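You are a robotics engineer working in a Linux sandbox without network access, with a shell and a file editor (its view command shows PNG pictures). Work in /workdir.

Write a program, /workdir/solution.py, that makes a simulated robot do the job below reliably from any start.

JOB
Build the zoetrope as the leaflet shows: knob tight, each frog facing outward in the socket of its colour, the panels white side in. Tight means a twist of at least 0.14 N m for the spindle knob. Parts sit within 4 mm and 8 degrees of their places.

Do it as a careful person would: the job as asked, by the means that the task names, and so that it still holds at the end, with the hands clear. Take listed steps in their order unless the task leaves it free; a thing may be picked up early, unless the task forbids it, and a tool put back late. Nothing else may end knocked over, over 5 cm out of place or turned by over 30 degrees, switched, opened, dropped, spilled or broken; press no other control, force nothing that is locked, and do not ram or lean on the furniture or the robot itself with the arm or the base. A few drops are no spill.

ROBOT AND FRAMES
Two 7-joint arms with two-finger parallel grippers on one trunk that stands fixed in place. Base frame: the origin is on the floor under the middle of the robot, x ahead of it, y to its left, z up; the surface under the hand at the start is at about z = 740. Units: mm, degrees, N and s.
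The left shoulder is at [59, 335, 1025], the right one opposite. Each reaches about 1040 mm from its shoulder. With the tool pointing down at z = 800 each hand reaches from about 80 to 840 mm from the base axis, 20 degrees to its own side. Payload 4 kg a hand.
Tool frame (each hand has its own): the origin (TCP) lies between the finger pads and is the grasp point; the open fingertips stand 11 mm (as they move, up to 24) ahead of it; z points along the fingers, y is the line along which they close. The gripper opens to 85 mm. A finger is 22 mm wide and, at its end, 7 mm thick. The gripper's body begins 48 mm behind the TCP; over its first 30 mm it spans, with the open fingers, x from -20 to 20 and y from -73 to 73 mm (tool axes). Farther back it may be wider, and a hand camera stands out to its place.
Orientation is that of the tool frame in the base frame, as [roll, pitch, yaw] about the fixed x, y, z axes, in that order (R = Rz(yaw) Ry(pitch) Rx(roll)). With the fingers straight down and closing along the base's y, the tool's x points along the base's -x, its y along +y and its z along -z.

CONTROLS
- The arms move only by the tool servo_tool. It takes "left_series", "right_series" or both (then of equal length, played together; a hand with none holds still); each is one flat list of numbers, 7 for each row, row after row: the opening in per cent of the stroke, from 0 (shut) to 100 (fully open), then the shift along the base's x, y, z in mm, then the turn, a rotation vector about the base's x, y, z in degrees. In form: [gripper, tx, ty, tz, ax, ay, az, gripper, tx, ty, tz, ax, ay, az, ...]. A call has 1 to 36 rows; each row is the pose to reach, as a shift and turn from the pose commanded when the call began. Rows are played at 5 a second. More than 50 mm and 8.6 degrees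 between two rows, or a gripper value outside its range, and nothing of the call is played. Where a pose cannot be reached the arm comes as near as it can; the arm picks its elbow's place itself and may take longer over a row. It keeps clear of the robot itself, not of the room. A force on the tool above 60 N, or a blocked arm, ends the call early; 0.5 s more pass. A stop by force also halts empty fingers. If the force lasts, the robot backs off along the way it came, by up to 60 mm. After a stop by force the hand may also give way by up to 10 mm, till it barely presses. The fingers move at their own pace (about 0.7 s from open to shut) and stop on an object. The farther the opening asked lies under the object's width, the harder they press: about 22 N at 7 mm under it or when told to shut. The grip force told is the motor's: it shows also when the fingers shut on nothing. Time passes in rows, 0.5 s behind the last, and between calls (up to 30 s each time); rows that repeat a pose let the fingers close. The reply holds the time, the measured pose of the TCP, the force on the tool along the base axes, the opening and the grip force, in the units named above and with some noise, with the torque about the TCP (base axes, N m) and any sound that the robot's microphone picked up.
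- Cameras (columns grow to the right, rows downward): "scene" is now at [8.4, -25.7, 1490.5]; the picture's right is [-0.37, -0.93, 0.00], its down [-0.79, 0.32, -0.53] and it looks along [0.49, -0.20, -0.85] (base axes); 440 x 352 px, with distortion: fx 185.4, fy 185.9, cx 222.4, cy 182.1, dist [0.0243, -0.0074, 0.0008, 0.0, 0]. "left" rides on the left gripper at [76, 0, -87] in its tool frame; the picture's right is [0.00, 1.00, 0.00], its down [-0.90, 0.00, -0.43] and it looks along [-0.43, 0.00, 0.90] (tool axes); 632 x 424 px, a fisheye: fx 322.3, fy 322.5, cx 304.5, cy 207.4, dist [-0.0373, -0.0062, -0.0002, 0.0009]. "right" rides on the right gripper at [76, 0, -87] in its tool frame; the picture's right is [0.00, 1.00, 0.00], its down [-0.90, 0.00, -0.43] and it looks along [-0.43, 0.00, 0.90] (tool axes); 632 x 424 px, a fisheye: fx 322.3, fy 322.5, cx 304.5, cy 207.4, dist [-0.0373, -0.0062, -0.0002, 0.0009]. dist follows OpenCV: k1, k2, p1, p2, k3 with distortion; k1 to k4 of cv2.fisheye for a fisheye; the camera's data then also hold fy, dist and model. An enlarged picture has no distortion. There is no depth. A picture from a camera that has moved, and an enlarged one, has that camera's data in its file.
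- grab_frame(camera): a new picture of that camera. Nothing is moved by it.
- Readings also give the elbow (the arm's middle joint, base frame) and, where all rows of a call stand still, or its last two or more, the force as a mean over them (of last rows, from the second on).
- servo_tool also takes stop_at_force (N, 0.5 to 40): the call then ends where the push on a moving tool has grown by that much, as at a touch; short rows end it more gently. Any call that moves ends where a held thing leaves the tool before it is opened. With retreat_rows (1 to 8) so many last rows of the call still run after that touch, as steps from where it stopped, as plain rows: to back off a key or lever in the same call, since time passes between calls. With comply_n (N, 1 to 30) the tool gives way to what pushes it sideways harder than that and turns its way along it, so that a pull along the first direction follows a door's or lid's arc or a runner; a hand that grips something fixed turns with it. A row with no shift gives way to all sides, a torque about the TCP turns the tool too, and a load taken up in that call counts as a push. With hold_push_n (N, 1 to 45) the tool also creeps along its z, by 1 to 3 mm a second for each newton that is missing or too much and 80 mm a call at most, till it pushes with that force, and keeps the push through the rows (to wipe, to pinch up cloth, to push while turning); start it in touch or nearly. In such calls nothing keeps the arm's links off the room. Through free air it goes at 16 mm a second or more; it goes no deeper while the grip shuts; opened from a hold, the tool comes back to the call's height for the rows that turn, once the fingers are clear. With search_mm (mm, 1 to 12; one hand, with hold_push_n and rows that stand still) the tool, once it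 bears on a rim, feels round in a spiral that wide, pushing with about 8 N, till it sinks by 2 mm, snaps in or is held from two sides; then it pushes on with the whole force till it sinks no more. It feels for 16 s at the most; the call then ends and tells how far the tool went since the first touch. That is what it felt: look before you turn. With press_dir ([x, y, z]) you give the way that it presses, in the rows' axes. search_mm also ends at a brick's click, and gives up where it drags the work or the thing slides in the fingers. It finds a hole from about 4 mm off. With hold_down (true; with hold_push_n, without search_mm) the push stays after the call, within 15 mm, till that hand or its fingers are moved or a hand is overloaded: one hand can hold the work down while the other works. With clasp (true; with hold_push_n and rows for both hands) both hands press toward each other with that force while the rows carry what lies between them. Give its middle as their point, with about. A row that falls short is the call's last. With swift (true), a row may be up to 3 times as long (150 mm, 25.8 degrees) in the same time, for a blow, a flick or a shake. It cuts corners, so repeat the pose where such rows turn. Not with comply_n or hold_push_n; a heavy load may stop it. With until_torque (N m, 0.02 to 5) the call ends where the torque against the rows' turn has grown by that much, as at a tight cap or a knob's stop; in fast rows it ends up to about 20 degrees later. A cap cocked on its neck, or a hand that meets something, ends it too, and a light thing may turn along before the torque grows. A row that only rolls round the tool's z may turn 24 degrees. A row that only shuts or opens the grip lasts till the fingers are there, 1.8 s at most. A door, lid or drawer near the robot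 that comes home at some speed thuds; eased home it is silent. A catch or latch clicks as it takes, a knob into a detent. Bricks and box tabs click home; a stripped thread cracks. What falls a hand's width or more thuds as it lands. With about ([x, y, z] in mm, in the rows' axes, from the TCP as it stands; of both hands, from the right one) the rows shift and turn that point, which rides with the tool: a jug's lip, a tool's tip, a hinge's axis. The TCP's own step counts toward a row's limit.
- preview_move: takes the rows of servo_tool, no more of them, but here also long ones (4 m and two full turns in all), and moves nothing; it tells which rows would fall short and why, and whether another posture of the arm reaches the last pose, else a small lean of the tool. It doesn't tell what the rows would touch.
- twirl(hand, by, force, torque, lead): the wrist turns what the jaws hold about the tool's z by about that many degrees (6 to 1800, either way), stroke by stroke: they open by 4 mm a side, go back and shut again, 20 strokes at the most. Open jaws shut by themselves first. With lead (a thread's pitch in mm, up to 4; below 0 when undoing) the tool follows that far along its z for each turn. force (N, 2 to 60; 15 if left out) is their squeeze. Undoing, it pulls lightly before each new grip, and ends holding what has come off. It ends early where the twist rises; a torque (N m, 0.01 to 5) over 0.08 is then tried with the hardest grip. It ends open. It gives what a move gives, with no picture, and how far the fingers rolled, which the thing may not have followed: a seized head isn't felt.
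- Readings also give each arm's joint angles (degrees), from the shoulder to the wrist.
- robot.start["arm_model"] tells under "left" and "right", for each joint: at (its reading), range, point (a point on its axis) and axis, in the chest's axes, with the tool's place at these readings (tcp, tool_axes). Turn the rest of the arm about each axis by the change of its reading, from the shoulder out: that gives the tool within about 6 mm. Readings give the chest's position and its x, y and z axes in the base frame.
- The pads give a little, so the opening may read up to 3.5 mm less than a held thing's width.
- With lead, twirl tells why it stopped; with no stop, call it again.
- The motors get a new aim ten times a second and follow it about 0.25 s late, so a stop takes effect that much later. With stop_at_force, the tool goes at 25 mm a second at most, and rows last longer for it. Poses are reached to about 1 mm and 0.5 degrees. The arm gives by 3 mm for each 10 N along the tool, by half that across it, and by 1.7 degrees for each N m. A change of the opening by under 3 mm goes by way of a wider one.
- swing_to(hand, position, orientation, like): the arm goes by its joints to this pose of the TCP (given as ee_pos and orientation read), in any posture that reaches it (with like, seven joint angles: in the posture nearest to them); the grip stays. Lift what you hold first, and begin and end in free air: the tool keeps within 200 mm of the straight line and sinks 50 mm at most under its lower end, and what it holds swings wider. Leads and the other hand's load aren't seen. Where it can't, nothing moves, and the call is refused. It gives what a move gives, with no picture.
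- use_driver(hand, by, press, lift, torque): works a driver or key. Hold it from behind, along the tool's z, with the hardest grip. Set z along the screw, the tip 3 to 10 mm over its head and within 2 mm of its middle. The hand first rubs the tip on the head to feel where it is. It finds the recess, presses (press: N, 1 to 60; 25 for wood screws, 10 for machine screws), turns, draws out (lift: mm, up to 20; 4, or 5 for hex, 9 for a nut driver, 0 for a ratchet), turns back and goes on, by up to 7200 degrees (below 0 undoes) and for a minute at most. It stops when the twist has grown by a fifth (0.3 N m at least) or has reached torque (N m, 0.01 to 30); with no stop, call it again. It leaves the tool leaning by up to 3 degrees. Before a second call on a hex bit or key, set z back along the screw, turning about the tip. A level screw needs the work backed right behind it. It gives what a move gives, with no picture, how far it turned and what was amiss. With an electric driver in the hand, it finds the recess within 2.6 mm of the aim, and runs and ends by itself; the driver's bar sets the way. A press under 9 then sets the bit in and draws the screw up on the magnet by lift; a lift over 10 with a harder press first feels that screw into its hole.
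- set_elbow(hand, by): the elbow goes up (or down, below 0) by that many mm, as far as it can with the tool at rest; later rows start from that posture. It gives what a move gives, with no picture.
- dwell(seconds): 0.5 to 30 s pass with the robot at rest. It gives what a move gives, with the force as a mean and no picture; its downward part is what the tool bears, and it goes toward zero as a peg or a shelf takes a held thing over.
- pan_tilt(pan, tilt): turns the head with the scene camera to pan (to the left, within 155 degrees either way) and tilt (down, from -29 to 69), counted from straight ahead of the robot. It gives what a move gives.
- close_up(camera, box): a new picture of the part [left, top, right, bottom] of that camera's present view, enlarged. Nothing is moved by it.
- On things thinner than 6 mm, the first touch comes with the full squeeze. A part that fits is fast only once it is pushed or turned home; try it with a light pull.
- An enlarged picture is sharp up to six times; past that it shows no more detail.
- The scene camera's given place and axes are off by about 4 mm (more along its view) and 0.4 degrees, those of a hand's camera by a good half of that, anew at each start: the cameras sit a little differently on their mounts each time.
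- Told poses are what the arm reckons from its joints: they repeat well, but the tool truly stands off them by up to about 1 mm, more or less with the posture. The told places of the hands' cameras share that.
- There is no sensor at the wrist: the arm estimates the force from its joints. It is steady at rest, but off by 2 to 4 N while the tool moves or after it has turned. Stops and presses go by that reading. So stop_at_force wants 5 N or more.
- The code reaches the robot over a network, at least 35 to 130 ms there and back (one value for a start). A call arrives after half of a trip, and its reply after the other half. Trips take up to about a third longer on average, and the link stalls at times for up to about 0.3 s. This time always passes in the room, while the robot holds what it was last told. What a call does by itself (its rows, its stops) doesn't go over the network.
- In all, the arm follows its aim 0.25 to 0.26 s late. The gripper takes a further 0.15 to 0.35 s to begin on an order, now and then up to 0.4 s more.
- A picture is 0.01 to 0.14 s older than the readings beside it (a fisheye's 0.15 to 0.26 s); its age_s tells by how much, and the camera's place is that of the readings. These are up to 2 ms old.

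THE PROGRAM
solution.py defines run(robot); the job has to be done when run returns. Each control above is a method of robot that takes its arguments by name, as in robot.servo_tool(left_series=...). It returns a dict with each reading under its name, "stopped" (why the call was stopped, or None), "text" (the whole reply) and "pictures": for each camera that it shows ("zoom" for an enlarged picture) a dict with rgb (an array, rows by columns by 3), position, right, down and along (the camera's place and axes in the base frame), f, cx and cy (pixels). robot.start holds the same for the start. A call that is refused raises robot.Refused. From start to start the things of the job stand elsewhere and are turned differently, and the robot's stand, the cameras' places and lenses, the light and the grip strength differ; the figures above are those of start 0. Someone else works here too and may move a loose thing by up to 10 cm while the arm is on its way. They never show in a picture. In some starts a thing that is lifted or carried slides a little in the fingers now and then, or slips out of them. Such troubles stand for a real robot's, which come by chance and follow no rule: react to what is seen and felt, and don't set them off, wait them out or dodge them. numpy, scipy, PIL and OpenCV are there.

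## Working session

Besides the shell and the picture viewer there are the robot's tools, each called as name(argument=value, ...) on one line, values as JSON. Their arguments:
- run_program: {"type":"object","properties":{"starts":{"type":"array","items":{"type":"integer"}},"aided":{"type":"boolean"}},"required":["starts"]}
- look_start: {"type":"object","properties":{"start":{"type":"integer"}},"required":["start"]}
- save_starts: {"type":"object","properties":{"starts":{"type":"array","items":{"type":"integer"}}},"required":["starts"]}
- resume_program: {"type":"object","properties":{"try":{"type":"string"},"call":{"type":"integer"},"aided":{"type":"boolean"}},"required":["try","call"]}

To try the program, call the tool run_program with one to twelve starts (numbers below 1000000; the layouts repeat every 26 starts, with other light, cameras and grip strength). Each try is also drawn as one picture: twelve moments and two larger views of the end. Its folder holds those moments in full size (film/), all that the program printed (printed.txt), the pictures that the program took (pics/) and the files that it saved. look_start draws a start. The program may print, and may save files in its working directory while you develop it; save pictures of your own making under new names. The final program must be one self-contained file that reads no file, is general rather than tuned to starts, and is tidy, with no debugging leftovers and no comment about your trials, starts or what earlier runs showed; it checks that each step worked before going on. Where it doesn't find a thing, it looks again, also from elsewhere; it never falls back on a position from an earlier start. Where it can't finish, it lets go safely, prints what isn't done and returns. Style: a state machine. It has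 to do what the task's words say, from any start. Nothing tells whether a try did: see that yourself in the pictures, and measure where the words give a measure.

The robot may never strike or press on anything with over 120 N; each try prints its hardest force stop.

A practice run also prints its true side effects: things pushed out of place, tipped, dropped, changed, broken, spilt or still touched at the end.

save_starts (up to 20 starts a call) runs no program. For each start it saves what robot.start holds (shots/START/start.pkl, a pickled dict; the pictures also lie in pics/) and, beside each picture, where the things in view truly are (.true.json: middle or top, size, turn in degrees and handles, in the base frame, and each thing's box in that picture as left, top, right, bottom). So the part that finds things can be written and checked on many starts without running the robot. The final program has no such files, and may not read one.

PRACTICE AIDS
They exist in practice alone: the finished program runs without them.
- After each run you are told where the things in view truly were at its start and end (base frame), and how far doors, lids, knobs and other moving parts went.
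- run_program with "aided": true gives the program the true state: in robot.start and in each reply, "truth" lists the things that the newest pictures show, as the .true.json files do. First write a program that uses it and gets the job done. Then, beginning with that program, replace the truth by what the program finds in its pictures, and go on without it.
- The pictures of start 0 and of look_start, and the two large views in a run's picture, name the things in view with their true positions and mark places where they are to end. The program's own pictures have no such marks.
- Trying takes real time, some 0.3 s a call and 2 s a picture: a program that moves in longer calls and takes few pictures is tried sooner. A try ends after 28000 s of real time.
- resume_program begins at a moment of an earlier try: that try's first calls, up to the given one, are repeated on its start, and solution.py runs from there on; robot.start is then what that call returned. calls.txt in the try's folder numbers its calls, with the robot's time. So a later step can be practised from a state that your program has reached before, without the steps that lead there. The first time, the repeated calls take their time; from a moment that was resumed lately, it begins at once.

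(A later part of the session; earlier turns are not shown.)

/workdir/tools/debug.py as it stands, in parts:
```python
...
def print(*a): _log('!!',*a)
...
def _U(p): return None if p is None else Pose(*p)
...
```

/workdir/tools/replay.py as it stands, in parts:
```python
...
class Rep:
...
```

```bash
cd /workdir; cat src/20_robot*; cat tools/replay.py; cat tools/drop.py
```

```text
# --------------------------------------------------------------------------
# The robot: arms, grippers and cameras
# --------------------------------------------------------------------------

SIDES = ("left", "right")
STROKE = 85.0
PACE = 36.0
LENS = np.array([76.0, 0.0, -87.0])


class Setback(Exception):
    """A step did not work; the state machine looks again and repeats it."""


class NoWay(Setback):
    """An arm cannot get to where it is wanted; it has not moved."""


def fingers_down(yaw, pitch=0.0):
    """Tool axes with the camera side at this heading; pitch lowers the camera side."""
    return turn(UP * yaw) @ np.diag([1.0, -1.0, -1.0]) @ turn(-EY * pitch)


def backed(tool, distance):
    """A tool pose drawn back along the fingers."""
    return tool.shifted(-distance * tool.R[:, 2])


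def tip_ahead(width):
    """How far the fingertips stand ahead of the TCP at this opening."""
    return np.sqrt(57.15 ** 2 - (width / 2 - 5) ** 2) - 32.4


def eased(count):
    """Fractions of a move for so many rows, gentle at both ends."""
    t = np.arange(1, count + 1) / count
    return t if count < 4 else t - 0.35 * np.sin(2 * np.pi * t) / (2 * np.pi)


class Camera:
    """One of the three cameras, with the corrections found for its mount and its colour cast."""

    WIDEST = np.array([1.5, 1.0])

    def __init__(self, rig, name):
        self.rig, self.name = rig, name
        self.error, self.cast = Pose(), np.ones(3)
        self.lens = View(rig.robot.start["pictures"][name]) if name in rig.robot.start["pictures"] else self.frame()

    def frame(self):
        self.lens = View(self.rig.robot.grab_frame(camera=self.name)["pictures"][self.name], self.error, self.cast)
        return self.lens

    def balance(self, view, points, colour=(1.0, 1.0, 1.0)):
        """Finds the colour cast from how one of its views shows points of a known colour."""
        pixels = view.project(points)
        seen = view.sample(pixels[view.shows(pixels)])
        seen = seen[(seen.max(1) < 245) & (seen.min(1) > 25)]
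        if len(seen) > 20:
            self.cast = np.clip(self.cast * np.median(seen / seen[:, 1:2], 0) / colour, (0.9, 1, 0.7), (1.35, 1, 1.1))

    def zoom(self, points):
        """A close-up that shows these points, blind where the gripper is."""
        arm, lens = self.rig.arms.get(self.name), self.lens
        if arm:
            lens.told = arm.pose @ arm.mount
        lens.pose = lens.told @ self.error
        ahead = lens.pose.inv()(points)
        flat = np.clip(ahead[:, :2] / np.maximum(ahead[:, 2:], 1.0), -self.WIDEST, self.WIDEST)
        corners = np.sort(lens.project(lens.pose(block(*zip(flat.min(0), flat.max(0)), [1]))), 0)
        box = np.r_[np.clip(corners[1] - 2, 0, lens.size - 20), np.clip(corners[2] + 2, 20, lens.size)]
        box[2:] = np.maximum(box[2:], box[:2] + 20)
        reply = self.rig.robot.close_up(camera=self.name, box=[int(round(b)) for b in box])
        view = View(reply["pictures"]["zoom"], self.error, self.cast)
        return view.without(arm.clouds) if arm else view


class Arm:
    """One arm: its readings, its reach and its moves."""

    def __init__(self, rig, side):
        self.rig, self.side = rig, side
        self.sign = 1.0 if side == "left" else -1.0
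        model = rig.robot.start["arm_model"][side]
        joints = np.array(model["point"])
        self.shoulder = np.r_[joints[0, :2], joints[1, 2]] + rig.reading["chest position"]
        self.upper, self.fore = norm(joints[3] - joints[1]), norm(joints[5] - joints[3])
        self.hand = norm(model["tcp"] - joints[5])
        self.park = Pose(fingers_down(45 * self.sign), (270, 550 * self.sign, 1110))
        self.opening = min(STROKE, self.width)
        self.camera = Camera(rig, side)
        self.mount = self.pose.inv() @ self.camera.lens.told

    def _read(self, name):
        return np.array(self.rig.reading[f"{self.side}_{name}"], float)

    @property
    def pose(self):
        axes = Rotation.from_euler("xyz", self._read("orientation"), degrees=True).as_matrix()
        return Pose(axes, self._read("ee_pos"))

    @property
    def width(self):
        return float(self._read("grip_width"))

    @property
    def joints(self):
        return self._read("joint angles")

    @property
    def clouds(self):
        """The convex pieces of the gripper, without its camera."""
        return [self.pose(block(*(np.linspace(*span, 5) for span in box[:3]))) for box in jaw_boxes(self.width)]

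    def steady_torque(self, count):
        """The torque about the vertical, as the mean of so many readings."""
        return np.mean([self.rig.call("dwell", seconds=0.5)[f"{self.side}_torque"][2] for _ in range(count)])

    # Kinematics, with the elbow straight up and the links' small sideways offsets left out.

    def posture(self, pose):
        """The joint angles for a pose, and how much farther the arm could stretch."""
        wrist = pose.p - self.hand * pose.R[:, 2] - self.shoulder
        upper, fore = self.upper, self.fore
        bend = np.arccos(np.clip((wrist @ wrist - upper ** 2 - fore ** 2) / (2 * upper * fore), -1, 1))
        lean = angle_between(UP, wrist) - heading([upper + fore * np.cos(bend), fore * np.sin(bend)])
        hand = (turn(UP * heading(wrist)) @ turn(EY * (lean + np.degrees(bend)))).T @ pose.R
        joints = [-self.sign * heading(wrist), lean, 0.0, np.degrees(bend), self.sign * heading(hand[:, 2]),
                  angle_between(UP, hand[:, 2]), -self.sign * heading(hand[2])]
        return np.array(joints), upper + fore - norm(wrist)

    def room(self, *poses, winding=True):
        """How far, in about degrees, the arm stays from its limits at these poses; below 0 they are out of reach."""
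        rooms = []
        for pose in poses:
            q, stretch = self.posture(pose)
            rooms += [120 - abs(q[1]), 142 - q[3], (150 - abs(q[4])) / 2, 113 - q[5], q[5] - 12, (stretch - 4) / 2]
            if winding:
                rooms.append((168 - abs(q[6])) / 2)
        return min(rooms)

    def leg(self, start, end, pace=PACE, wrist=None):
        """The rows of a straight move. Given the last joint's angle, it turns the way that keeps it in range."""
        lean = angle_between(start.R[:, 2], end.R[:, 2]) * unit(np.cross(start.R[:, 2], end.R[:, 2]))
        roll = turn_vector((turn(lean) @ start.R).T @ end.R)[2]

        def at(t):
            return Pose(turn(lean * t) @ start.R @ turn(UP * roll * t), start.p + t * (end.p - start.p))

        if wrist is not None:
            for t in np.linspace(0, 1, 9):
                wrist += wrap(self.posture(at(t))[0][6] - wrist)
            if abs(wrist) > 180:
                roll -= 360 * np.sign(wrist) * self.sign
        count = int(np.ceil(max(norm(end.p - start.p) / pace, np.hypot(norm(lean), roll) / 6.2, 1)))
        return [at(t) for t in eased(count)]

    # Moves.

    def _series(self, rows, origin):
        series, last = [], np.zeros(3)
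        for pose in rows:
            short = turn_vector(pose.R @ origin.R.T)
            last = min(short, short - 360 * unit(short), key=lambda vector: norm(vector - last))
            series += [100 * self.opening / STROKE, *(pose.p - origin.p), *last]
        return {f"{self.side}_series": [float(value) for value in series]}

    def way_home(self):
        """Rows that lead up, over everything on the table, to the parking place."""
        x, y, z = self.pose.p
        high = Pose(self.pose.R, (min(x, 430.0), y, max(z, 1080.0)))
        return self.leg(self.pose, high) + self.leg(high, self.park, wrist=self.joints[6])

    def can_follow(self, rows, onward):
        """Asks the robot whether it can go through these rows from where it is, and on through some more poses."""
        some = [rows[int(k)] for k in np.linspace(0, len(rows) - 1, min(len(rows), 24))] + onward
        try:
            reply = self.rig.robot.preview_move(**self._series(some, self.pose))
        except self.rig.robot.Refused:
            return False
        return "fall short" not in reply["text"]

    def play(self, rows, origin=None, **options):
        """One servo call through these rows; origin is the pose taken as commanded now."""
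        return self.rig.call("servo_tool", **self._series(rows, origin or self.pose), **options)

    def follow(self, rows, again=True):
        """Goes through free air and comes to rest at the last row."""
        origin, waiting = self.pose, rows + rows[-1:]
        while waiting:
            batch = list(itertools.takewhile(lambda pose: origin.gap(pose)[1] < 165, waiting[:36]))
            stopped = self.play(batch, origin)["stopped"]
            if stopped:
                raise Setback(f"the {self.side} arm {stopped}")
            origin, waiting = batch[-1], waiting[len(batch):]
        distance, angle = self.pose.gap(origin)
        if distance > 2.5 or angle > 1.5:
            if not again or norm(self._read("contact_force")) > 10:
                raise Setback(f"the {self.side} arm fell short by {distance:.0f} mm and {angle:.0f} degrees")
            self.follow(self.leg(self.pose, origin), again=False)

    def move(self, target, pace=PACE):
        self.follow(self.leg(self.pose, target, pace))

    def feel(self, target, force, step=2.0):
        """Goes straight toward a pose until it touches something; tells whether it did."""
        return bool(self.play(self.leg(self.pose, target, step)[:36], stop_at_force=force)["stopped"])

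    def grip(self, opening):
        self.opening = min(opening, STROKE)
        self.play([self.pose] * 4)

    def swing(self, target):
        """Goes by the joints to a pose, and into the posture that the kinematics above describe."""
        self.rig.call("swing_to", hand=self.side, position=target.p.tolist(), like=self.posture(target)[0].tolist(),
                      orientation=Rotation.from_matrix(target.R).as_euler("xyz", degrees=True).tolist())

    @property
    def drift(self):
        """How far the shoulder or the wrist has slipped toward its mirrored posture."""
        return 180.0 if self.joints[5] < 0 else abs(self.joints[0] - self.posture(self.pose)[0][0])

    @property
    def parked(self):
        return self.pose.gap(self.park)[0] < 10


class Rig:
    """The robot with its latest readings."""

    def __init__(self, robot):
        self.robot = robot
        self.reading = dict(robot.start)
        self.arms = {}
        for side in SIDES:
            self.arms[side] = Arm(self, side)
        self.head = Camera(self, "scene")

    def call(self, control, **arguments):
        reply = getattr(self.robot, control)(**arguments)
        self.reading.update(reply)
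        return reply

    def other(self, arm):
        return self.arms["left" if arm.side == "right" else "right"]
"""replay.py RUN START SNAP : reruns one state offline on the recorded replies"""
from lib import *
import lib
exec(compile(open('/workdir/tools/debug.py').read(),'debug','exec'),lib.__dict__)
from lib import *
from lib import _restore,_snap,_pp,_Builder
Arm.follow_real=Arm.follow
def _follow(a,rows,again=True):
    r=a.rig.robot
    while r.n+1<len(r.rec) and r.rec[r.n+1][0] in("servo_tool","preview_move") and "stop_at_force" not in r.rec[r.n+1][1]:
        r.n+=1
        if r.rec[r.n][0]=="servo_tool": a.rig.reading.update(r.rec[r.n][2])
Arm.follow=_follow;Arm.can_follow=lambda *a:True
def _grip(a,o): a.opening=min(o,STROKE);_follow(a,[])
Arm.grip=_grip
class End(Exception): pass
class Rep:
    class Refused(Exception): pass
    def __init__(s,run,start):
        s.key=(run,start);s.dir='/workdir/runs/%03d_start%d'%(run,start);D=pickle.load(open(s.dir+'/rec.pkl','rb'));s.rec,s.snaps,s.events=D['rec'],D['snaps'],D['events'];s.n=0;s.start=s.full(0);s.t=0;s.t0=0;s.views=[]
    def full(s,n):
        r=dict(s.rec[n][2]);r['pictures']={c:{**p,'rgb':np.array(Image.open('%s/pics/%03d_%s.png'%(s.dir,s.picno(n),c)).convert('RGB'))} for c,p in r['pictures'].items() if n==0 or s.rec[n][0] in('close_up','grab_frame')};return r
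    def picno(s,n):
        if n==0: return 0
        if not hasattr(s,'map'):
            s.map={}
            for c in('zoom','left','right','scene'):
                fs=sorted(int(os.path.basename(f).split('_')[0]) for f in glob.glob(s.dir+'/pics/*_%s.png'%c));fs=[f for f in fs if f]
                s.map.update(zip([i for i,x in enumerate(s.rec) if i and isinstance(x[2],dict) and c in x[2]['pictures']],fs))
        return s.map[n]
    def __getattr__(s,name):
        if name.startswith('_') or name=='map': raise AttributeError
        def g(**k):
            if name=='swing_to' and s.rec[s.n+1][0]!=name: return {}
            if name=='preview_move' and (s.n+1>=len(s.rec) or s.rec[s.n+1][0]!=name): return dict(text='ok')
            while s.n+1<len(s.rec) and s.rec[s.n+1][0]!=name and s.rec[s.n+1][0]=='preview_move': s.n+=1
            if s.n+1>=len(s.rec) or s.rec[s.n+1][0]!=name: raise End(name)
            s.n+=1
            if isinstance(s.rec[s.n][2],str): raise s.Refused(s.rec[s.n][2])
            return s.full(s.n)
        return g
    def at(s,k):
        s.n=0;b=Builder(s);name,n,sn=s.snaps[k];_restore(b,sn);s.n=n
        if 'casts' not in sn:
            for a in b.arms: a.camera.cast=pickle.load(open('/tmp/cast.pkl','rb')).get(s.key+(a.side,),a.camera.cast)
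        for x in s.rec[1:n+1]:
            if x[0] not in('close_up','grab_frame','preview_move') and isinstance(x[2],dict): b.rig.reading.update(x[2])
        h=[i for i in range(1,n+1) if s.rec[i][0]=='grab_frame' and s.rec[i][1]['camera']=='scene']
        if h: b.rig.head.lens=View(s.full(h[-1])['pictures']['scene'])
        s.views=[]
        for c in [b.rig.head]+[a.camera for a in b.arms]:
            def z(p,c=c): v=Camera.zoom(c,p);s.views.append(v);return v
            c.zoom=z
        return b,State[name]
    def step(s,k):
        b,st=s.at(k)
        try: r=b.step(st)
        except End as e: r='end at '+str(e)
        return b,r
def overlay(v,things,r=.8):
    im=v.rgb.copy()
    if v.blind is not None: im[cv2.morphologyEx(v.blind,cv2.MORPH_GRADIENT,np.ones((2,2),np.uint8))>0]=(255,0,255)
    for t in things:
        if t.pose:
            e=t.pose(t.edges(t.pose,v)[:,0]);draw(v,e[v.shows(v.project(e))],im,r=r)
    return im
from builtins import print
if __name__=='__main__':
    R=Rep(int(sys.argv[1]),int(sys.argv[2]));ims=[];lb=[]
    for k in sys.argv[3:]:
        b,r=R.step(int(k));print(k,R.snaps[int(k)][0],'->',r,_pp(b.part.pose) if b.part else '')
        for v in R.views[-6:]: ims.append(overlay(v,[b.part,b.scene.platter] if b.part else b.scene.things));lb.append(k+' '+R.snaps[int(k)][0])
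    if ims: sheet('a',ims,3,.8,lb)
_TMAX=3000
_follow0=Arm.follow;_step0=_Builder.step;_D={}
def _step(b,state):
    if not _D:
        rng=np.random.default_rng(int(abs(b.rig.robot.start['left_ee_pos'][0]*10+b.rig.robot.start['right_ee_pos'][1]*1000)))
        _D.update(rng=rng,b=b,todo=_WHAT(rng))
        _log('drops',_D['todo'])
    _D['state']=state
    return _step0(b,state)
_Builder.step=_step
def _follow(a,rows,again=True):
    b=_D.get('b')
    if b and _D['state'] is State.CARRY and b.load(a) and b.part.name in _D['todo'] and len(rows)>9:
        _D['todo'].remove(b.part.name);k=int(_D['rng'].integers(1,len(rows)));o=a.opening
        _follow0(a,rows[:k]);a.opening=a.width+6;a.play((rows[k:]+rows[-1:]*4)[:3]);a.grip(o)
        _log('!! test drop',b.part.name,_pp(a.pose));raise Setback('dropped')
    return _follow0(a,rows,again)
Arm.follow=_follow
def _WHAT(rng): return [['platter','knob','knob','knob','none','none'][rng.integers(6)]]+[COLOURS[i]+' frog' for i in rng.permutation(8)[:1]]+['panel %d'%(i+1) for i in rng.permutation(8)[:3]]
```

```bash
cd /workdir; grep -n -E '!!|TAKE_OVER|OFFER' runs/029_start134/trace.txt | cut -c1-220 | head -60; cat tools/debug.py | head -80
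```

```text
126:!! test drop knob [576.2 -28.0 879.7] y-20.0 t179.5
127:!! carry: dropped
201:!! locate: the knob is not where it was
543:== 76 OFFER pink frog left t820.2 w1277 [627.0 224.5 795.7] y-35.4 t166.7 m0.96 
550:== 77 TAKE_OVER pink frog left t833.2 w1317 [541.3 99.9 900.1] y2.0 t89.5 m0.96 
553:!! take_over: the right arm fell short by 24 mm and 7 degrees
558:== 79 OFFER pink frog left t852.3 w1339 [541.3 99.9 900.1] y2.0 t89.5 m0.96 
566:== 80 TAKE_OVER pink frog left t867.9 w1379 [539.8 100.6 900.0] y-0.7 t90.1 m0.96 
572:!! take_over: the pink frog is not where it was
576:== 82 OFFER pink frog left t883.5 w1399 [539.8 100.6 900.0] y-0.7 t90.1 m0.96 
584:== 83 TAKE_OVER pink frog left t900.0 w1436 [539.4 99.3 899.9] y-0.5 t90.1 m0.96 
590:!! take_over: the pink frog is not where it was
626:!! locate: the blue frog is not where it was
651:== 95 OFFER blue frog left t991.2 w1614 [526.9 -50.0 814.7] y68.9 t111.9 m0.87 
659:== 96 TAKE_OVER blue frog left t1009.3 w1648 [540.5 -2.0 899.6] y86.6 t70.8 m0.87 
720:!! test drop teal frog [585.4 -54.6 935.3] y140.4 t179.9
721:!! carry: dropped
761:== 111 OFFER teal frog right t1118.0 w1789 [578.6 -43.3 818.4] y-151.1 t114.9 m0.99 
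768:== 112 TAKE_OVER teal frog right t1134.0 w1820 [542.0 -0.1 902.6] y1.1 t68.6 m0.99 
840:== 122 OFFER pink frog left t1202.4 w1934 [548.6 225.3 795.8] y-38.8 t167.1 m0.97 
847:== 123 TAKE_OVER pink frog left t1214.6 w1962 [540.4 101.1 898.7] y2.0 t89.5 m0.97 
850:!! take_over: the right arm fell short by 23 mm and 7 degrees
855:== 125 OFFER pink frog left t1228.4 w1983 [540.4 101.1 898.7] y2.0 t89.5 m0.97 
863:== 126 TAKE_OVER pink frog left t1243.0 w2015 [539.9 100.1 900.2] y0.8 t89.8 m0.97 
869:!! take_over: the pink frog is not where it was
873:== 128 OFFER pink frog left t1258.6 w2037 [539.9 100.1 900.2] y0.8 t89.8 m0.97 
881:== 129 TAKE_OVER pink frog left t1273.0 w2065 [540.5 99.0 901.0] y-0.6 t90.1 m0.97 
887:!! take_over: the pink frog is not where it was
974:!! plan: there is no way to take the blue frog
989:!! plan: there is no way to take the blue frog
1004:!! plan: there is no way to take the blue frog
1019:!! plan: there is no way to take the blue frog
1034:!! plan: there is no way to take the blue frog
1049:!! plan: there is no way to take the blue frog
1064:!! plan: there is no way to take the blue frog
1079:!! plan: there is no way to take the blue frog
1094:!! plan: there is no way to take the blue frog
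1114:== 181 OFFER pink frog left t1601.2 w2751 [548.2 224.4 795.7] y-40.7 t167.1 m0.96 
1121:== 182 TAKE_OVER pink frog left t1613.6 w2775 [541.3 101.0 898.5] y1.9 t89.4 m0.96 
1289:!! test drop panel 6 [480.7 -109.7 996.5] y-48.9 t179.9
1290:!! carry: dropped
1342:!! pick: the fingers shut to 70 mm, which is not the panel 6
1381:== 222 OFFER panel 6 left t1898.2 w3245 [472.9 -101.0 743.3] y-176.0 t90.6 m0.78 
1388:== 223 TAKE_OVER panel 6 left t1910.0 w3260 [540.0 -0.6 898.4] y89.0 t69.2 m0.78 
1544:!! test drop panel 3 [574.5 275.5 955.7] y43.5 t169.6
1545:!! carry: dropped
1616:== 256 OFFER panel 3 left t2180.2 w3616 [570.1 378.8 779.7] y90.6 t112.2 m0.93 
1624:== 257 TAKE_OVER panel 3 left t2196.0 w3635 [539.2 -0.8 898.6] y89.8 t24.5 m0.93 
1705:!! test drop panel 2 [479.2 -108.8 954.1] y-49.8 t179.8
1706:!! carry: dropped
1772:== 278 OFFER panel 2 right t2375.7 w3845 [405.7 -165.6 742.8] y-110.4 t90.2 m0.94 
1779:== 279 TAKE_OVER panel 2 right t2387.2 w3859 [539.0 -0.5 898.7] y90.6 t45.1 m0.94 
1890:!! Not done: blue frog.

# ---- development-only tracing, left out of the final build
import time as _time, pickle as _pickle, os as _os, traceback as _tb, builtins as _bi
np.set_printoptions(precision=1,suppress=True,linewidth=200)
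_LOG=None;MISREADINGS=()
def _log(*a):
    if _LOG: _bi.print(*a,file=_LOG,flush=True)
    else: _bi.print(*a)
def print(*a): _log('!!',*a)
def _pp(p): return 'None' if p is None else '[%.1f %.1f %.1f] y%.1f t%.1f'%(*p.p,p.yaw,p.tilt)
class _Trace:
    def __init__(s,robot):
        s._r=robot;s.start=dict(robot.start);s.Refused=robot.Refused;s.n=0;s.t0=_time.time();s.rec=[];s.t=0
        if 'arm_model' not in s.start: s.start['arm_model']=_ARM
        s.start.setdefault('pictures',{});s.start.pop('truth',None)
        s.rec.append(('start',{},s.strip(s.start)))
    def strip(s,r): return {**r,'pictures':{c:{k:v for k,v in p.items() if k!='rgb'} for c,p in r.get('pictures',{}).items()}}
    def __getattr__(s,name):
        f=getattr(s._r,name)
        def g(**k):
            s.n+=1
            try: r=f(**k)
            except s.Refused as e:
                s.rec.append((name,k,str(e)));_log(f"  #{s.n} {name} REFUSED {e}");raise
            x=s.strip(r)
            if name not in('close_up','grab_frame'): x.pop('truth',None)
            s.rec.append((name,k,x));r.pop('truth',None);s.t=r.get('time',s.t)
            if name in('close_up','grab_frame'): _log(f"  #{s.n} pic {k.get('camera')}");return r
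            if name=='dwell': return r
            if name=='preview_move':
                if 'short' in r['text']: _log(f"  #{s.n} preview {r['text'][:200]}")
                return r
            h=k.get('hand') or ('left' if 'left_series' in k else 'right')
            ex={a:(b[:90] if isinstance(b,str) else b) for a,b in r.items() if not a.startswith(('left_','right_','chest','head','stopped in')) and 'joints allow' not in a and a not in('text','truth','pictures','time') and b is not None}
            op={a:b for a,b in k.items() if not a.endswith('series') and a not in('hand','position','like','orientation','press_dir')}
            _log(f"  #{s.n} t{r['time']} {name[:5]} {h[0]} {r[h+'_ee_pos']} {r[h+'_orientation']} F{r[h+'_contact_force']} T{r[h+'_torque'][2]} w{r[h+'_grip_width']} q{[int(v) for v in r[h+'_joint angles']]} {op or ''} {ex or ''}".replace(', ',','))
            return r
        return g
def _spy(name):
    f=globals()[name]
    def g(*a,**k):
        r=f(*a,**k)
        if name=='refit':
            pose,fr=a[1:3];axes=fr.R;_log('    refit m%.2f d%s r%s'%(r.merit,((r.pose@pose.inv())(fr.p)-fr.p)@axes,turn_vector(r.pose.R@pose.R.T)@axes),'tip',(r.pose.p-pose.p)@axes)
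        else: _log('    %s m%.2f %s'%(name,r.merit,_pp(r.pose)))
        return r
    globals()[name]=g
for _n in('refit','mount_error'): _spy(_n)
def _P(p): return None if p is None else (p.R.tolist(),p.p.tolist())
def _U(p): return None if p is None else Pose(*p)
def _snap(b):
    plain=lambda o:{k:(v.item() if isinstance(v,np.generic) else v) for k,v in vars(o).items() if isinstance(v,(int,float,bool,np.generic,type(None))) and k not in('pose','part','held')}
    return dict(things={t.name:(_P(t.pose),plain(t)) for t in b.scene.things},me=plain(b),part=b.part and b.part.name,arm=b.arm.side,held=_P(b.held),
      plans=[(float(p.cost),p.arm.side,(_P(p.grasp.tool),)+tuple(float(v) for v in p.grasp[1:]),p.station,float(p.spin),p.way.name) for p in b.plans[:12]],
      cams={c.name:_P(c.error) for c in [b.rig.head]+[a.camera for a in b.arms]},open={a.side:float(a.opening) for a in b.arms},
      casts={c.name:c.cast.tolist() for c in [b.rig.head]+[a.camera for a in b.arms]},racked={p.name:_P(p.rack_pose) for p in b.scene.panels})
def _restore(b,s):
    for t in b.scene.things:
        p,d=s['things'][t.name];t.pose=_U(p);vars(t).update(d)
        if t.name==s['part']: b.part=t
    vars(b).update(s['me']);b.arm=b.rig.arms[s['arm']];b.held=_U(s['held'])
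    b.plans=[Plan(c,b.rig.arms[a],Grasp(_U(g[0]),*(g[1:]+(4.5,)*(len(g)==4)+(0.,))[:5]),Way[d] if isinstance(d,str) else Way.DIRECT,st,sp) for c,a,g,st,sp,d in s['plans']]
    for c in [b.rig.head]+[a.camera for a in b.arms]: c.error=_U(s['cams'][c.name])
    for a in b.arms: a.opening=s['open'][a.side]
    for c in [b.rig.head]+[a.camera for a in b.arms]: c.cast=np.array(s.get('casts',{}).get(c.name,(1.11,1,.87)))
    for p,sl in zip(b.scene.panels,Rack.SLOTS): p.rack_pose=b.scene.rack.pose and b.scene.rack.pose@sl
class _Builder(Builder):
    snaps=[];events=[];stop=None
    def step(b,state):
        tr=b.rig.robot;b.snaps.append((state.name,tr.n,_snap(b)))
        _log(f"== {len(b.snaps)-1} {state.name} {b.part.name if b.part else ''} {b.arm.side} t{tr.t} w{_time.time()-tr.t0:.0f}",_pp(b.part.pose)+' m%.2f'%b.part.merit if b.part else '',
             'c%.1f st%s spin%s'%(b.plans[0].cost,b.plans[0].station,b.plans[0].spin) if b.plans and state.name in('PICK','SPIN','INSERT') else '')
        if b.stop and b.stop(state): return State.DONE
        try: n=super().step(state)
        except Exception: _log(_tb.format_exc());b.events.append('CRASH '+state.name);return State.DONE
        if n is State.RECOVER: b.events.append(state.name[:4].lower()+':'+(b.part.name.replace(' frog','').replace('anel ','') if b.part else ''))
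        if tr.t>_TMAX: b.events.append('TIMEOUT');return State.DONE
        return n
    def look_at_platter(b,arm):
        o=b.scene.platter.pose;super().look_at_platter(arm);n=b.scene.platter.pose;_log('    platter',_pp(n),'d',n.p-o.p,'%.1f'%wrap(n.yaw-o.yaw))
```

```bash
cd /workdir; sed -n 543,626p runs/029_start134/trace.txt | cut -c1-260
```

```text
== 76 OFFER pink frog left t820.2 w1277 [627.0 224.5 795.7] y-35.4 t166.7 m0.96 
  #433 t826.5 servo l [541.7,115.0,904.7] [125.5,-65.0,-38.0] F[1.0,3.7,-5.4] T-0.42 w8.0 q[-42,81,-67,90,-10,48,87]  
  #435 t831.9 servo r [517.1,-41.6,937.3] [-124.8,-65.0,37.7] F[2.2,0.7,2.1] T0.08 w44.1 q[-4,52,-5,98,-74,77,128]  
  #436 pic right
  #438 t833.2 servo r [583.2,-41.3,914.0] [-125.6,-65.0,38.6] F[1.5,0.8,1.6] T-0.06 w44.1 q[-3,59,-4,83,-73,79,121]  
  #439 pic right
    refit m0.84 d[ 1.4 -0.6 -0.6] r[-0.4  0.3 -0.5] tip [ 1.3 -0.4 -0.4]
== 77 TAKE_OVER pink frog left t833.2 w1317 [541.3 99.9 900.1] y2.0 t89.5 m0.96 
  #441 t846.1 servo r [545.4,-0.0,965.0] [120.4,86.6,-148.1] F[4.0,0.2,3.2] T0.56 w44.1 q[0,57,-4,96,-88,85,-29]  
  #442 t848.4 servo r [545.6,-0.0,920.5] [110.6,69.6,-160.2] F[1.8,-8.4,45.1] T0.61 w44.1 q[1,58,-1,97,-88,81,-43]  
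!! take_over: the right arm fell short by 24 mm and 7 degrees
== 78 RECOVER pink frog left t848.4 w1334 [541.3 99.9 900.1] y2.0 t89.5 m0.96 
  #443 t850.2 servo r [541.6,-45.7,904.7] [90.9,70.8,-178.3] F[2.8,0.6,2.7] T0.38 w44.1 q[-4,65,-2,95,-85,89,-38]  
  #444 t851.3 servo r [545.7,-49.6,926.0] [110.4,69.4,-160.4] F[3.7,0.8,2.6] T0.58 w44.1 q[-3,57,0,97,-83,85,-44]  
  #445 t852.3 servo l [541.8,115.0,904.6] [126.2,-65.4,-38.6] F[-0.3,3.0,-4.1] T-0.34 w8.0 q[-42,81,-67,90,-10,48,87]  
== 79 OFFER pink frog left t852.3 w1339 [541.3 99.9 900.1] y2.0 t89.5 m0.96 
  #446 t856.6 servo r [269.7,-549.4,1110.5] [-179.9,0.1,-45.1] F[2.1,-0.6,-1.6] T-0.05 w44.1 q[-20,-2,25,96,0,85,0]  
  #448 t861.1 servo l [540.7,115.8,904.7] [126.4,-64.4,-39.6] F[-1.2,3.0,-3.3] T-0.16 w8.0 q[-42,80,-66,89,-10,50,86]  
  #450 t866.6 servo r [516.1,-41.7,936.5] [-124.0,-65.1,36.8] F[2.4,0.9,1.7] T0.07 w44.1 q[-9,53,-13,98,-71,72,127]  
  #451 pic right
  #453 t867.9 servo r [582.1,-40.6,913.0] [-125.0,-65.4,37.7] F[2.6,1.9,1.1] T0.13 w44.1 q[-8,60,-12,83,-69,74,120]  
  #454 pic right
    refit m0.89 d[-0.4  0.  -0.1] r[-0.   0.1  0.3] tip [-0.2  0.  -0.1]
== 80 TAKE_OVER pink frog left t867.9 w1379 [539.8 100.6 900.0] y-0.7 t90.1 m0.96 
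  #456 t876.4 servo r [542.1,1.2,965.6] [106.4,86.0,-163.1] F[3.5,-0.8,3.4] T0.51 w44.1 q[-4,57,-10,97,-86,80,-29]  
  #457 t878.7 servo r [538.1,4.7,896.8] [89.8,69.7,179.8] F[2.9,0.1,4.2] T0.51 w44.1 q[-3,66,-9,96,-87,81,-37]  
  #458 t880.1 servo r [538.1,4.6,896.7] [89.9,69.7,179.9] F[2.3,-0.2,4.3] T0.44 w44.1 q[-3,66,-9,96,-87,81,-37]  
  #459 pic right
    refit m0.00 d[-0.  0.  0.] r[0. 0. 0.] tip [0. 0. 0.]
!! take_over: the pink frog is not where it was
== 81 RECOVER pink frog left t880.1 w1396 [539.8 100.6 900.0] y-0.7 t90.1 m0.96 
  #460 t882.5 servo r [538.0,-45.4,896.6] [89.9,69.7,179.9] F[2.5,0.5,3.1] T0.48 w44.1 q[-8,66,-7,96,-83,85,-38]  
  #461 t883.5 servo l [540.7,115.7,904.7] [126.3,-64.5,-39.5] F[0.4,1.7,-4.9] T-0.27 w8.0 q[-42,80,-66,89,-10,50,86]  
== 82 OFFER pink frog left t883.5 w1399 [539.8 100.6 900.0] y-0.7 t90.1 m0.96 
  #462 t888.5 servo r [270.3,-550.9,1110.5] [180.0,0.0,-44.9] F[2.1,1.0,-2.3] T-0.11 w44.1 q[-28,-1,17,96,0,85,1]  
  #464 t893.2 servo l [540.4,114.7,904.5] [126.9,-64.9,-40.0] F[-0.4,2.8,-4.8] T-0.12 w8.0 q[-42,80,-66,90,-9,49,87]  
  #466 t898.7 servo r [515.2,-41.5,936.7] [-125.5,-65.1,37.9] F[1.4,1.0,0.6] T0.09 w44.1 q[-15,54,-22,99,-66,66,125]  
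  #467 pic right
  #469 t900.0 servo r [580.1,-42.1,913.3] [-125.4,-65.0,38.0] F[2.1,1.2,1.0] T-0.01 w44.1 q[-12,61,-20,84,-63,69,117]  
  #470 pic right
    refit m0.93 d[-0.1 -0.1 -0.1] r[0. 0. 0.] tip [-0.1 -0.1 -0.1]
== 83 TAKE_OVER pink frog left t900.0 w1436 [539.4 99.3 899.9] y-0.5 t90.1 m0.96 
  #472 t907.5 servo r [541.7,-0.9,965.3] [117.4,86.6,-152.2] F[2.9,0.1,3.2] T0.41 w44.1 q[-7,57,-14,98,-84,77,-28]  
  #473 t909.9 servo r [538.2,3.0,896.2] [90.7,70.5,-179.4] F[3.1,0.4,3.8] T0.44 w44.1 q[-6,67,-14,96,-85,77,-37]  
  #474 t911.2 servo r [538.2,2.9,896.6] [90.8,70.5,-179.3] F[3.4,0.8,3.9] T0.52 w44.1 q[-6,67,-14,96,-85,77,-37]  
  #475 pic right
    refit m0.00 d[-0. -0.  0.] r[0. 0. 0.] tip [0. 0. 0.]
!! take_over: the pink frog is not where it was
== 84 RECOVER pink frog left t911.2 w1450 [539.4 99.3 899.9] y-0.5 t90.1 m0.96 
  #476 t913.9 servo r [538.4,-47.4,897.3] [90.8,70.5,-179.3] F[2.7,1.6,3.0] T0.34 w44.1 q[-10,66,-11,96,-80,81,-38]  
  #477 t914.8 servo l [540.5,114.7,904.5] [126.9,-64.9,-40.0] F[0.1,2.1,-4.7] T-0.37 w8.0 q[-42,80,-66,90,-9,49,87]  
== 85 SET_ASIDE pink frog left t914.8 w1454 [539.4 99.3 899.9] y-0.5 t90.1 m0.96 
  #478 t919.8 servo r [269.5,-550.1,1110.3] [-179.9,0.2,-45.0] F[1.5,0.9,-1.2] T-0.06 w44.1 q[-33,-1,12,96,0,85,1]  
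  #480 t925.3 servo l [546.8,225.6,851.9] [179.9,-0.2,-39.9] F[0.5,0.7,-0.2] T0.07 w8.0 q[-1,39,-21,91,16,52,14]  
  #481 t926.4 servo l [547.0,225.4,841.8] [179.9,-0.2,-39.9] F[1.9,1.4,-1.1] T0.12 w8.0 q[-1,40,-20,92,17,50,13]  
  #482 t931.9 servo l [547.3,225.1,811.2] [-179.6,0.1,-39.9] F[0.0,0.4,0.3] T-0.08 w8.0 q[0,42,-19,93,18,46,12] {'stop_at_force': 6} {'stopped': 'stopped in row 25 (left hand): the force on the tool changed by as much as was asked; the '}
  #483 t933.6 servo l [547.4,225.1,811.2] [-179.6,0.1,-39.9] F[0.1,0.0,-0.1] T-0.05 w25.5 q[0,42,-19,93,18,46,12]  
  #484 t935.4 servo l [546.8,225.6,861.3] [-179.6,0.0,-39.9] F[-2.0,0.2,-1.2] T-0.15 w25.5 q[0,38,-20,91,16,53,14]  
== 86 CHOOSE pink frog left t935.4 w1480 [547.5 225.9 795.2] y-40.0 t164.4 m0.96 
== 87 INSPECT  left t935.4 w1480  
  #486 t937.9 servo l [544.8,53.4,994.8] [179.8,0.2,-39.9] F[-0.8,-0.6,-1.4] T-0.16 w25.5 q[18,38,-21,63,13,80,1]  
  #487 pic left
  #488 t939.3 servo l [490.7,-11.0,995.2] [-180.0,0.2,-40.0] F[-1.1,-0.7,-1.2] T-0.17 w25.5 q[27,37,-21,66,13,79,-7]  
  #489 pic left
    refit m0.89 d[-0.5 -0.3 -0.2] r[-0.   0.  -0.9] tip [-0.5 -0.3 -0.2]
    refit m1.07 d[ 0.8 -0.2  1.1] r[-0.   0.8 -0. ] tip [ 1.2 -0.2  1.1]
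    refit m0.95 d[ 0.2 -0.1  0.5] r[-0.  -0.3 -0.2] tip [ 0.1 -0.   0.5]
    refit m0.94 d[0.6 0.2 0.1] r[-0.  -0.6  0.3] tip [0.1 0.3 0.1]
    refit m0.98 d[ 0.6 -0.   0.7] r[ 0.2  0.1 -0. ] tip [ 0.6 -0.2  0.7]
    refit m0.00 d[0. 0. 0.] r[0. 0. 0.] tip [0. 0. 0.]
    refit m0.00 d[0. 0. 0.] r[0. 0. 0.] tip [0. 0. 0.]
    refit m1.06 d[ 0.4  0.1 -0.1] r[-0.2  1.1  0.2] tip [ 1.2  0.2 -0.1]
== 88 CHOOSE  left t939.3 w1514  
== 89 LOCATE blue frog left t939.3 w1517 [525.9 -71.4 777.8] y-138.5 t0.0 m0.94 
  #491 t951.3 servo l [493.5,9.3,973.3] [-179.8,-0.2,-40.0] F[-0.1,-1.5,-0.7] T0.0 w25.5 q[24,36,-21,71,13,74,-6]  
  #492 pic left
  #493 t952.8 servo l [440.5,-55.6,972.4] [179.9,0.2,-39.9] F[-0.5,-0.7,-0.4] T-0.18 w25.5 q[33,36,-21,70,13,74,-14]  
  #494 pic left
  #495 pic left
    refit m0.95 d[-0.2  0.1  0.1] r[-0.  0.  0.] tip [-0.2  0.1  0.1]
    platter [575.2 -27.6 771.9] y-3.5 t0.0 d [-0.2  0.1  0.1] 0.0
    refit m0.00 d[0. 0. 0.] r[0. 0. 0.] tip [0. 0. 0.]
    refit m0.00 d[0. 0. 0.] r[0. 0. 0.] tip [0. 0. 0.]
!! locate: the blue frog is not where it was
```

```bash
cd /workdir; grep -h -E '== [0-9]+ SPIN' runs/029_start*/trace.txt | cut -c1-160; grep -E '!! spin' runs/02*_start*/trace.txt | head; for s in 129 130; do grep -E 'test drop|platter \[' runs/029_start$s/trace.txt | grep -A1 'test drop' | head -20; done
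```

```text
== 183 SPIN panel 2 left t1653.8 w2578 [467.4 101.1 901.1] y-91.0 t70.0 m0.95 c8.0 st6 spin-135.0
== 96 SPIN red frog left t1063.1 w1502 [466.9 -0.9 899.5] y-173.0 t50.1 m0.98 c8.0 st0 spin67.5
== 139 SPIN green frog left t1432.1 w2069 [469.5 98.6 903.4] y-89.9 t75.5 m0.93 c8.9 st3 spin-90.0
== 49 SPIN orange frog left t575.1 w863 [724.6 41.4 740.0] y-81.5 t0.0 m0.94 c15.2 st1 spin45.0
== 72 SPIN yellow frog left t788.1 w1199 [584.9 241.1 740.0] y-36.1 t0.0 m0.91 c18.4 st2 spin-135.0
== 213 SPIN panel 5 left t1903.3 w3079 [538.8 2.2 898.6] y-89.9 t69.0 m0.86 c8.8 st5 spin112.5
== 217 SPIN panel 2 left t2630.2 w4468 [460.6 310.1 751.2] y0.1 t0.3 m0.91 c8.5 st3 spin-112.5
== 45 SPIN orange frog left t550.9 w848 [736.4 326.6 740.0] y71.8 t0.0 m0.95 c10.3 st1 spin-45.0
== 68 SPIN teal frog left t747.8 w1100 [726.6 219.9 740.0] y32.5 t0.0 m0.94 c20.6 st4 spin-135.0
== 182 SPIN panel 8 left t1694.3 w2608 [687.4 259.6 751.1] y0.3 t0.1 m0.96 c8.5 st0 spin90.0
== 264 SPIN panel 2 left t2248.3 w3690 [458.6 359.5 751.1] y0.0 t0.6 m0.86 c8.5 st7 spin-90.0
runs/025_start91/trace.txt:!! spin: the left arm finds no way
runs/025_start91/trace.txt:!! spin: the left arm finds no way
runs/025_start92/trace.txt:!! spin: the fingers met something on the way to the hub
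runs/025_start92/trace.txt:!! spin: the fingers met something on the way to the hub
runs/025_start92/trace.txt:!! spin: the fingers met something on the way to the hub
runs/025_start92/trace.txt:!! spin: the fingers met something on the way to the hub
runs/025_start92/trace.txt:!! spin: the fingers met something on the way to the hub
runs/025_start92/trace.txt:!! spin: the fingers met something on the way to the hub
runs/025_start92/trace.txt:!! spin: the fingers met something on the way to the hub
runs/025_start92/trace.txt:!! spin: the fingers met something on the way to the hub
!! test drop platter [515.1 -320.5 886.8] y-95.2 t179.6
    platter [437.0 -49.3 772.2] y-80.5 t0.0 d [-0.7  1.4  0.2] -0.0
--
!! test drop red frog [463.2 -57.6 882.2] y94.3 t179.7
    platter [436.6 -50.7 771.2] y-80.6 t0.0 d [-0.1 -0.  -1. ] -0.0
--
!! test drop panel 4 [334.0 21.8 954.0] y54.8 t179.7
    platter [437.2 -51.4 772.9] y-80.1 t0.0 d [ 0.8 -0.9  1.6] -0.1
--
!! test drop panel 3 [312.5 -74.6 953.8] y-79.8 t179.9
    platter [436.8 -50.2 771.7] y-79.8 t0.0 d [0.1 0.1 0.3] 0.1
!! test drop platter [470.6 -287.3 886.5] y-65.8 t179.9
    platter [457.6 -253.1 772.3] y168.8 t0.0 d [-0.1  0.1  0.1] -0.0
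--
!! test drop teal frog [447.2 -316.9 914.9] y-99.2 t179.7
    platter [457.6 -253.7 771.8] y81.6 t0.0 d [-0.  -0.4 -0.6] 1.0
--
!! test drop panel 3 [359.6 -216.5 973.9] y-97.6 t179.9
    platter [457.8 -253.7 772.5] y82.3 t0.0 d [-0.2 -0.   0.5] 0.1
--
!! test drop panel 5 [552.6 -17.8 953.3] y-62.7 t179.9
    platter [458.4 -253.5 773.1] y82.4 t0.0 d [ 0.1 -0.2  0.2] 0.0
--
!! test drop panel 6 [481.4 -235.8 978.3] y-45.2 t169.0
    platter [458.2 -253.5 772.3] y-165.8 t0.0 d [ 0.1 -1.8  0.5] -0.1
```

```bash
cd /workdir/tools; cat > /tmp/e.py <<'E'
from replay import *; import lib; from lib import _pp,_U; lib._log=lambda *a:None
for s in range(126,138):
    R=Rep(29,s); sn=R.snaps[-1][2]['things']
    rack=_U(sn['rack'][0]).p; f=_U(sn['foot'][0]).p
    print(s, rack, f, 'edge dist of foot', f[0]-rack[0]+205, 'near station', f[0]-rack[0]+205-106)
E
PYTHONPATH=$PYTHONPATH:. python3 /tmp/e.py
```

```text
126 [504.5 309.4 740. ] [ 552.9 -113.3  739.9] edge dist of foot 253.3902889014442 near station 147.3902889014442
127 [408.2 276.3 740. ] [410.5 -88.4 739. ] edge dist of foot 207.2615516312964 near station 101.26155163129641
128 [455.1 159.7 740. ] [ 514.  -254.8  740.5] edge dist of foot 263.9173230785199 near station 157.91732307851993
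129 [504.6 358.9 740. ] [436.9 -50.9 740.6] edge dist of foot 137.24054784401915 near station 31.240547844019147
130 [505.2 160.5 740. ] [ 457.9 -251.5  740.4] edge dist of foot 157.75045212478125 near station 51.75045212478125
131 [555.9 310.6 740. ] [574.3 -92.7 740.5] edge dist of foot 223.40803565179044 near station 117.40803565179044
132 [405.1 259.9 740. ] [ 432.7 -140.3  740.6] edge dist of foot 232.59259043301836 near station 126.59259043301836
133 [555.  260.2 740. ] [ 577.1 -165.9  740.5] edge dist of foot 227.15897897762397 near station 121.15897897762397
134 [554.8 359.7 740. ] [575.7 -27.5 739.5] edge dist of foot 225.88731037443415 near station 119.88731037443415
135 [455.7 161.7 740. ] [ 506.3 -232.2  740.1] edge dist of foot 255.56706119624937 near station 149.56706119624937
136 [505.9 360.3 740. ] [512.3 -36.  740.4] edge dist of foot 211.39075315925044 near station 105.39075315925044
137 [403.7 252.9 740. ] [ 461.9 -121.3  740.6] edge dist of foot 263.19734825832944 near station 157.19734825832944
```

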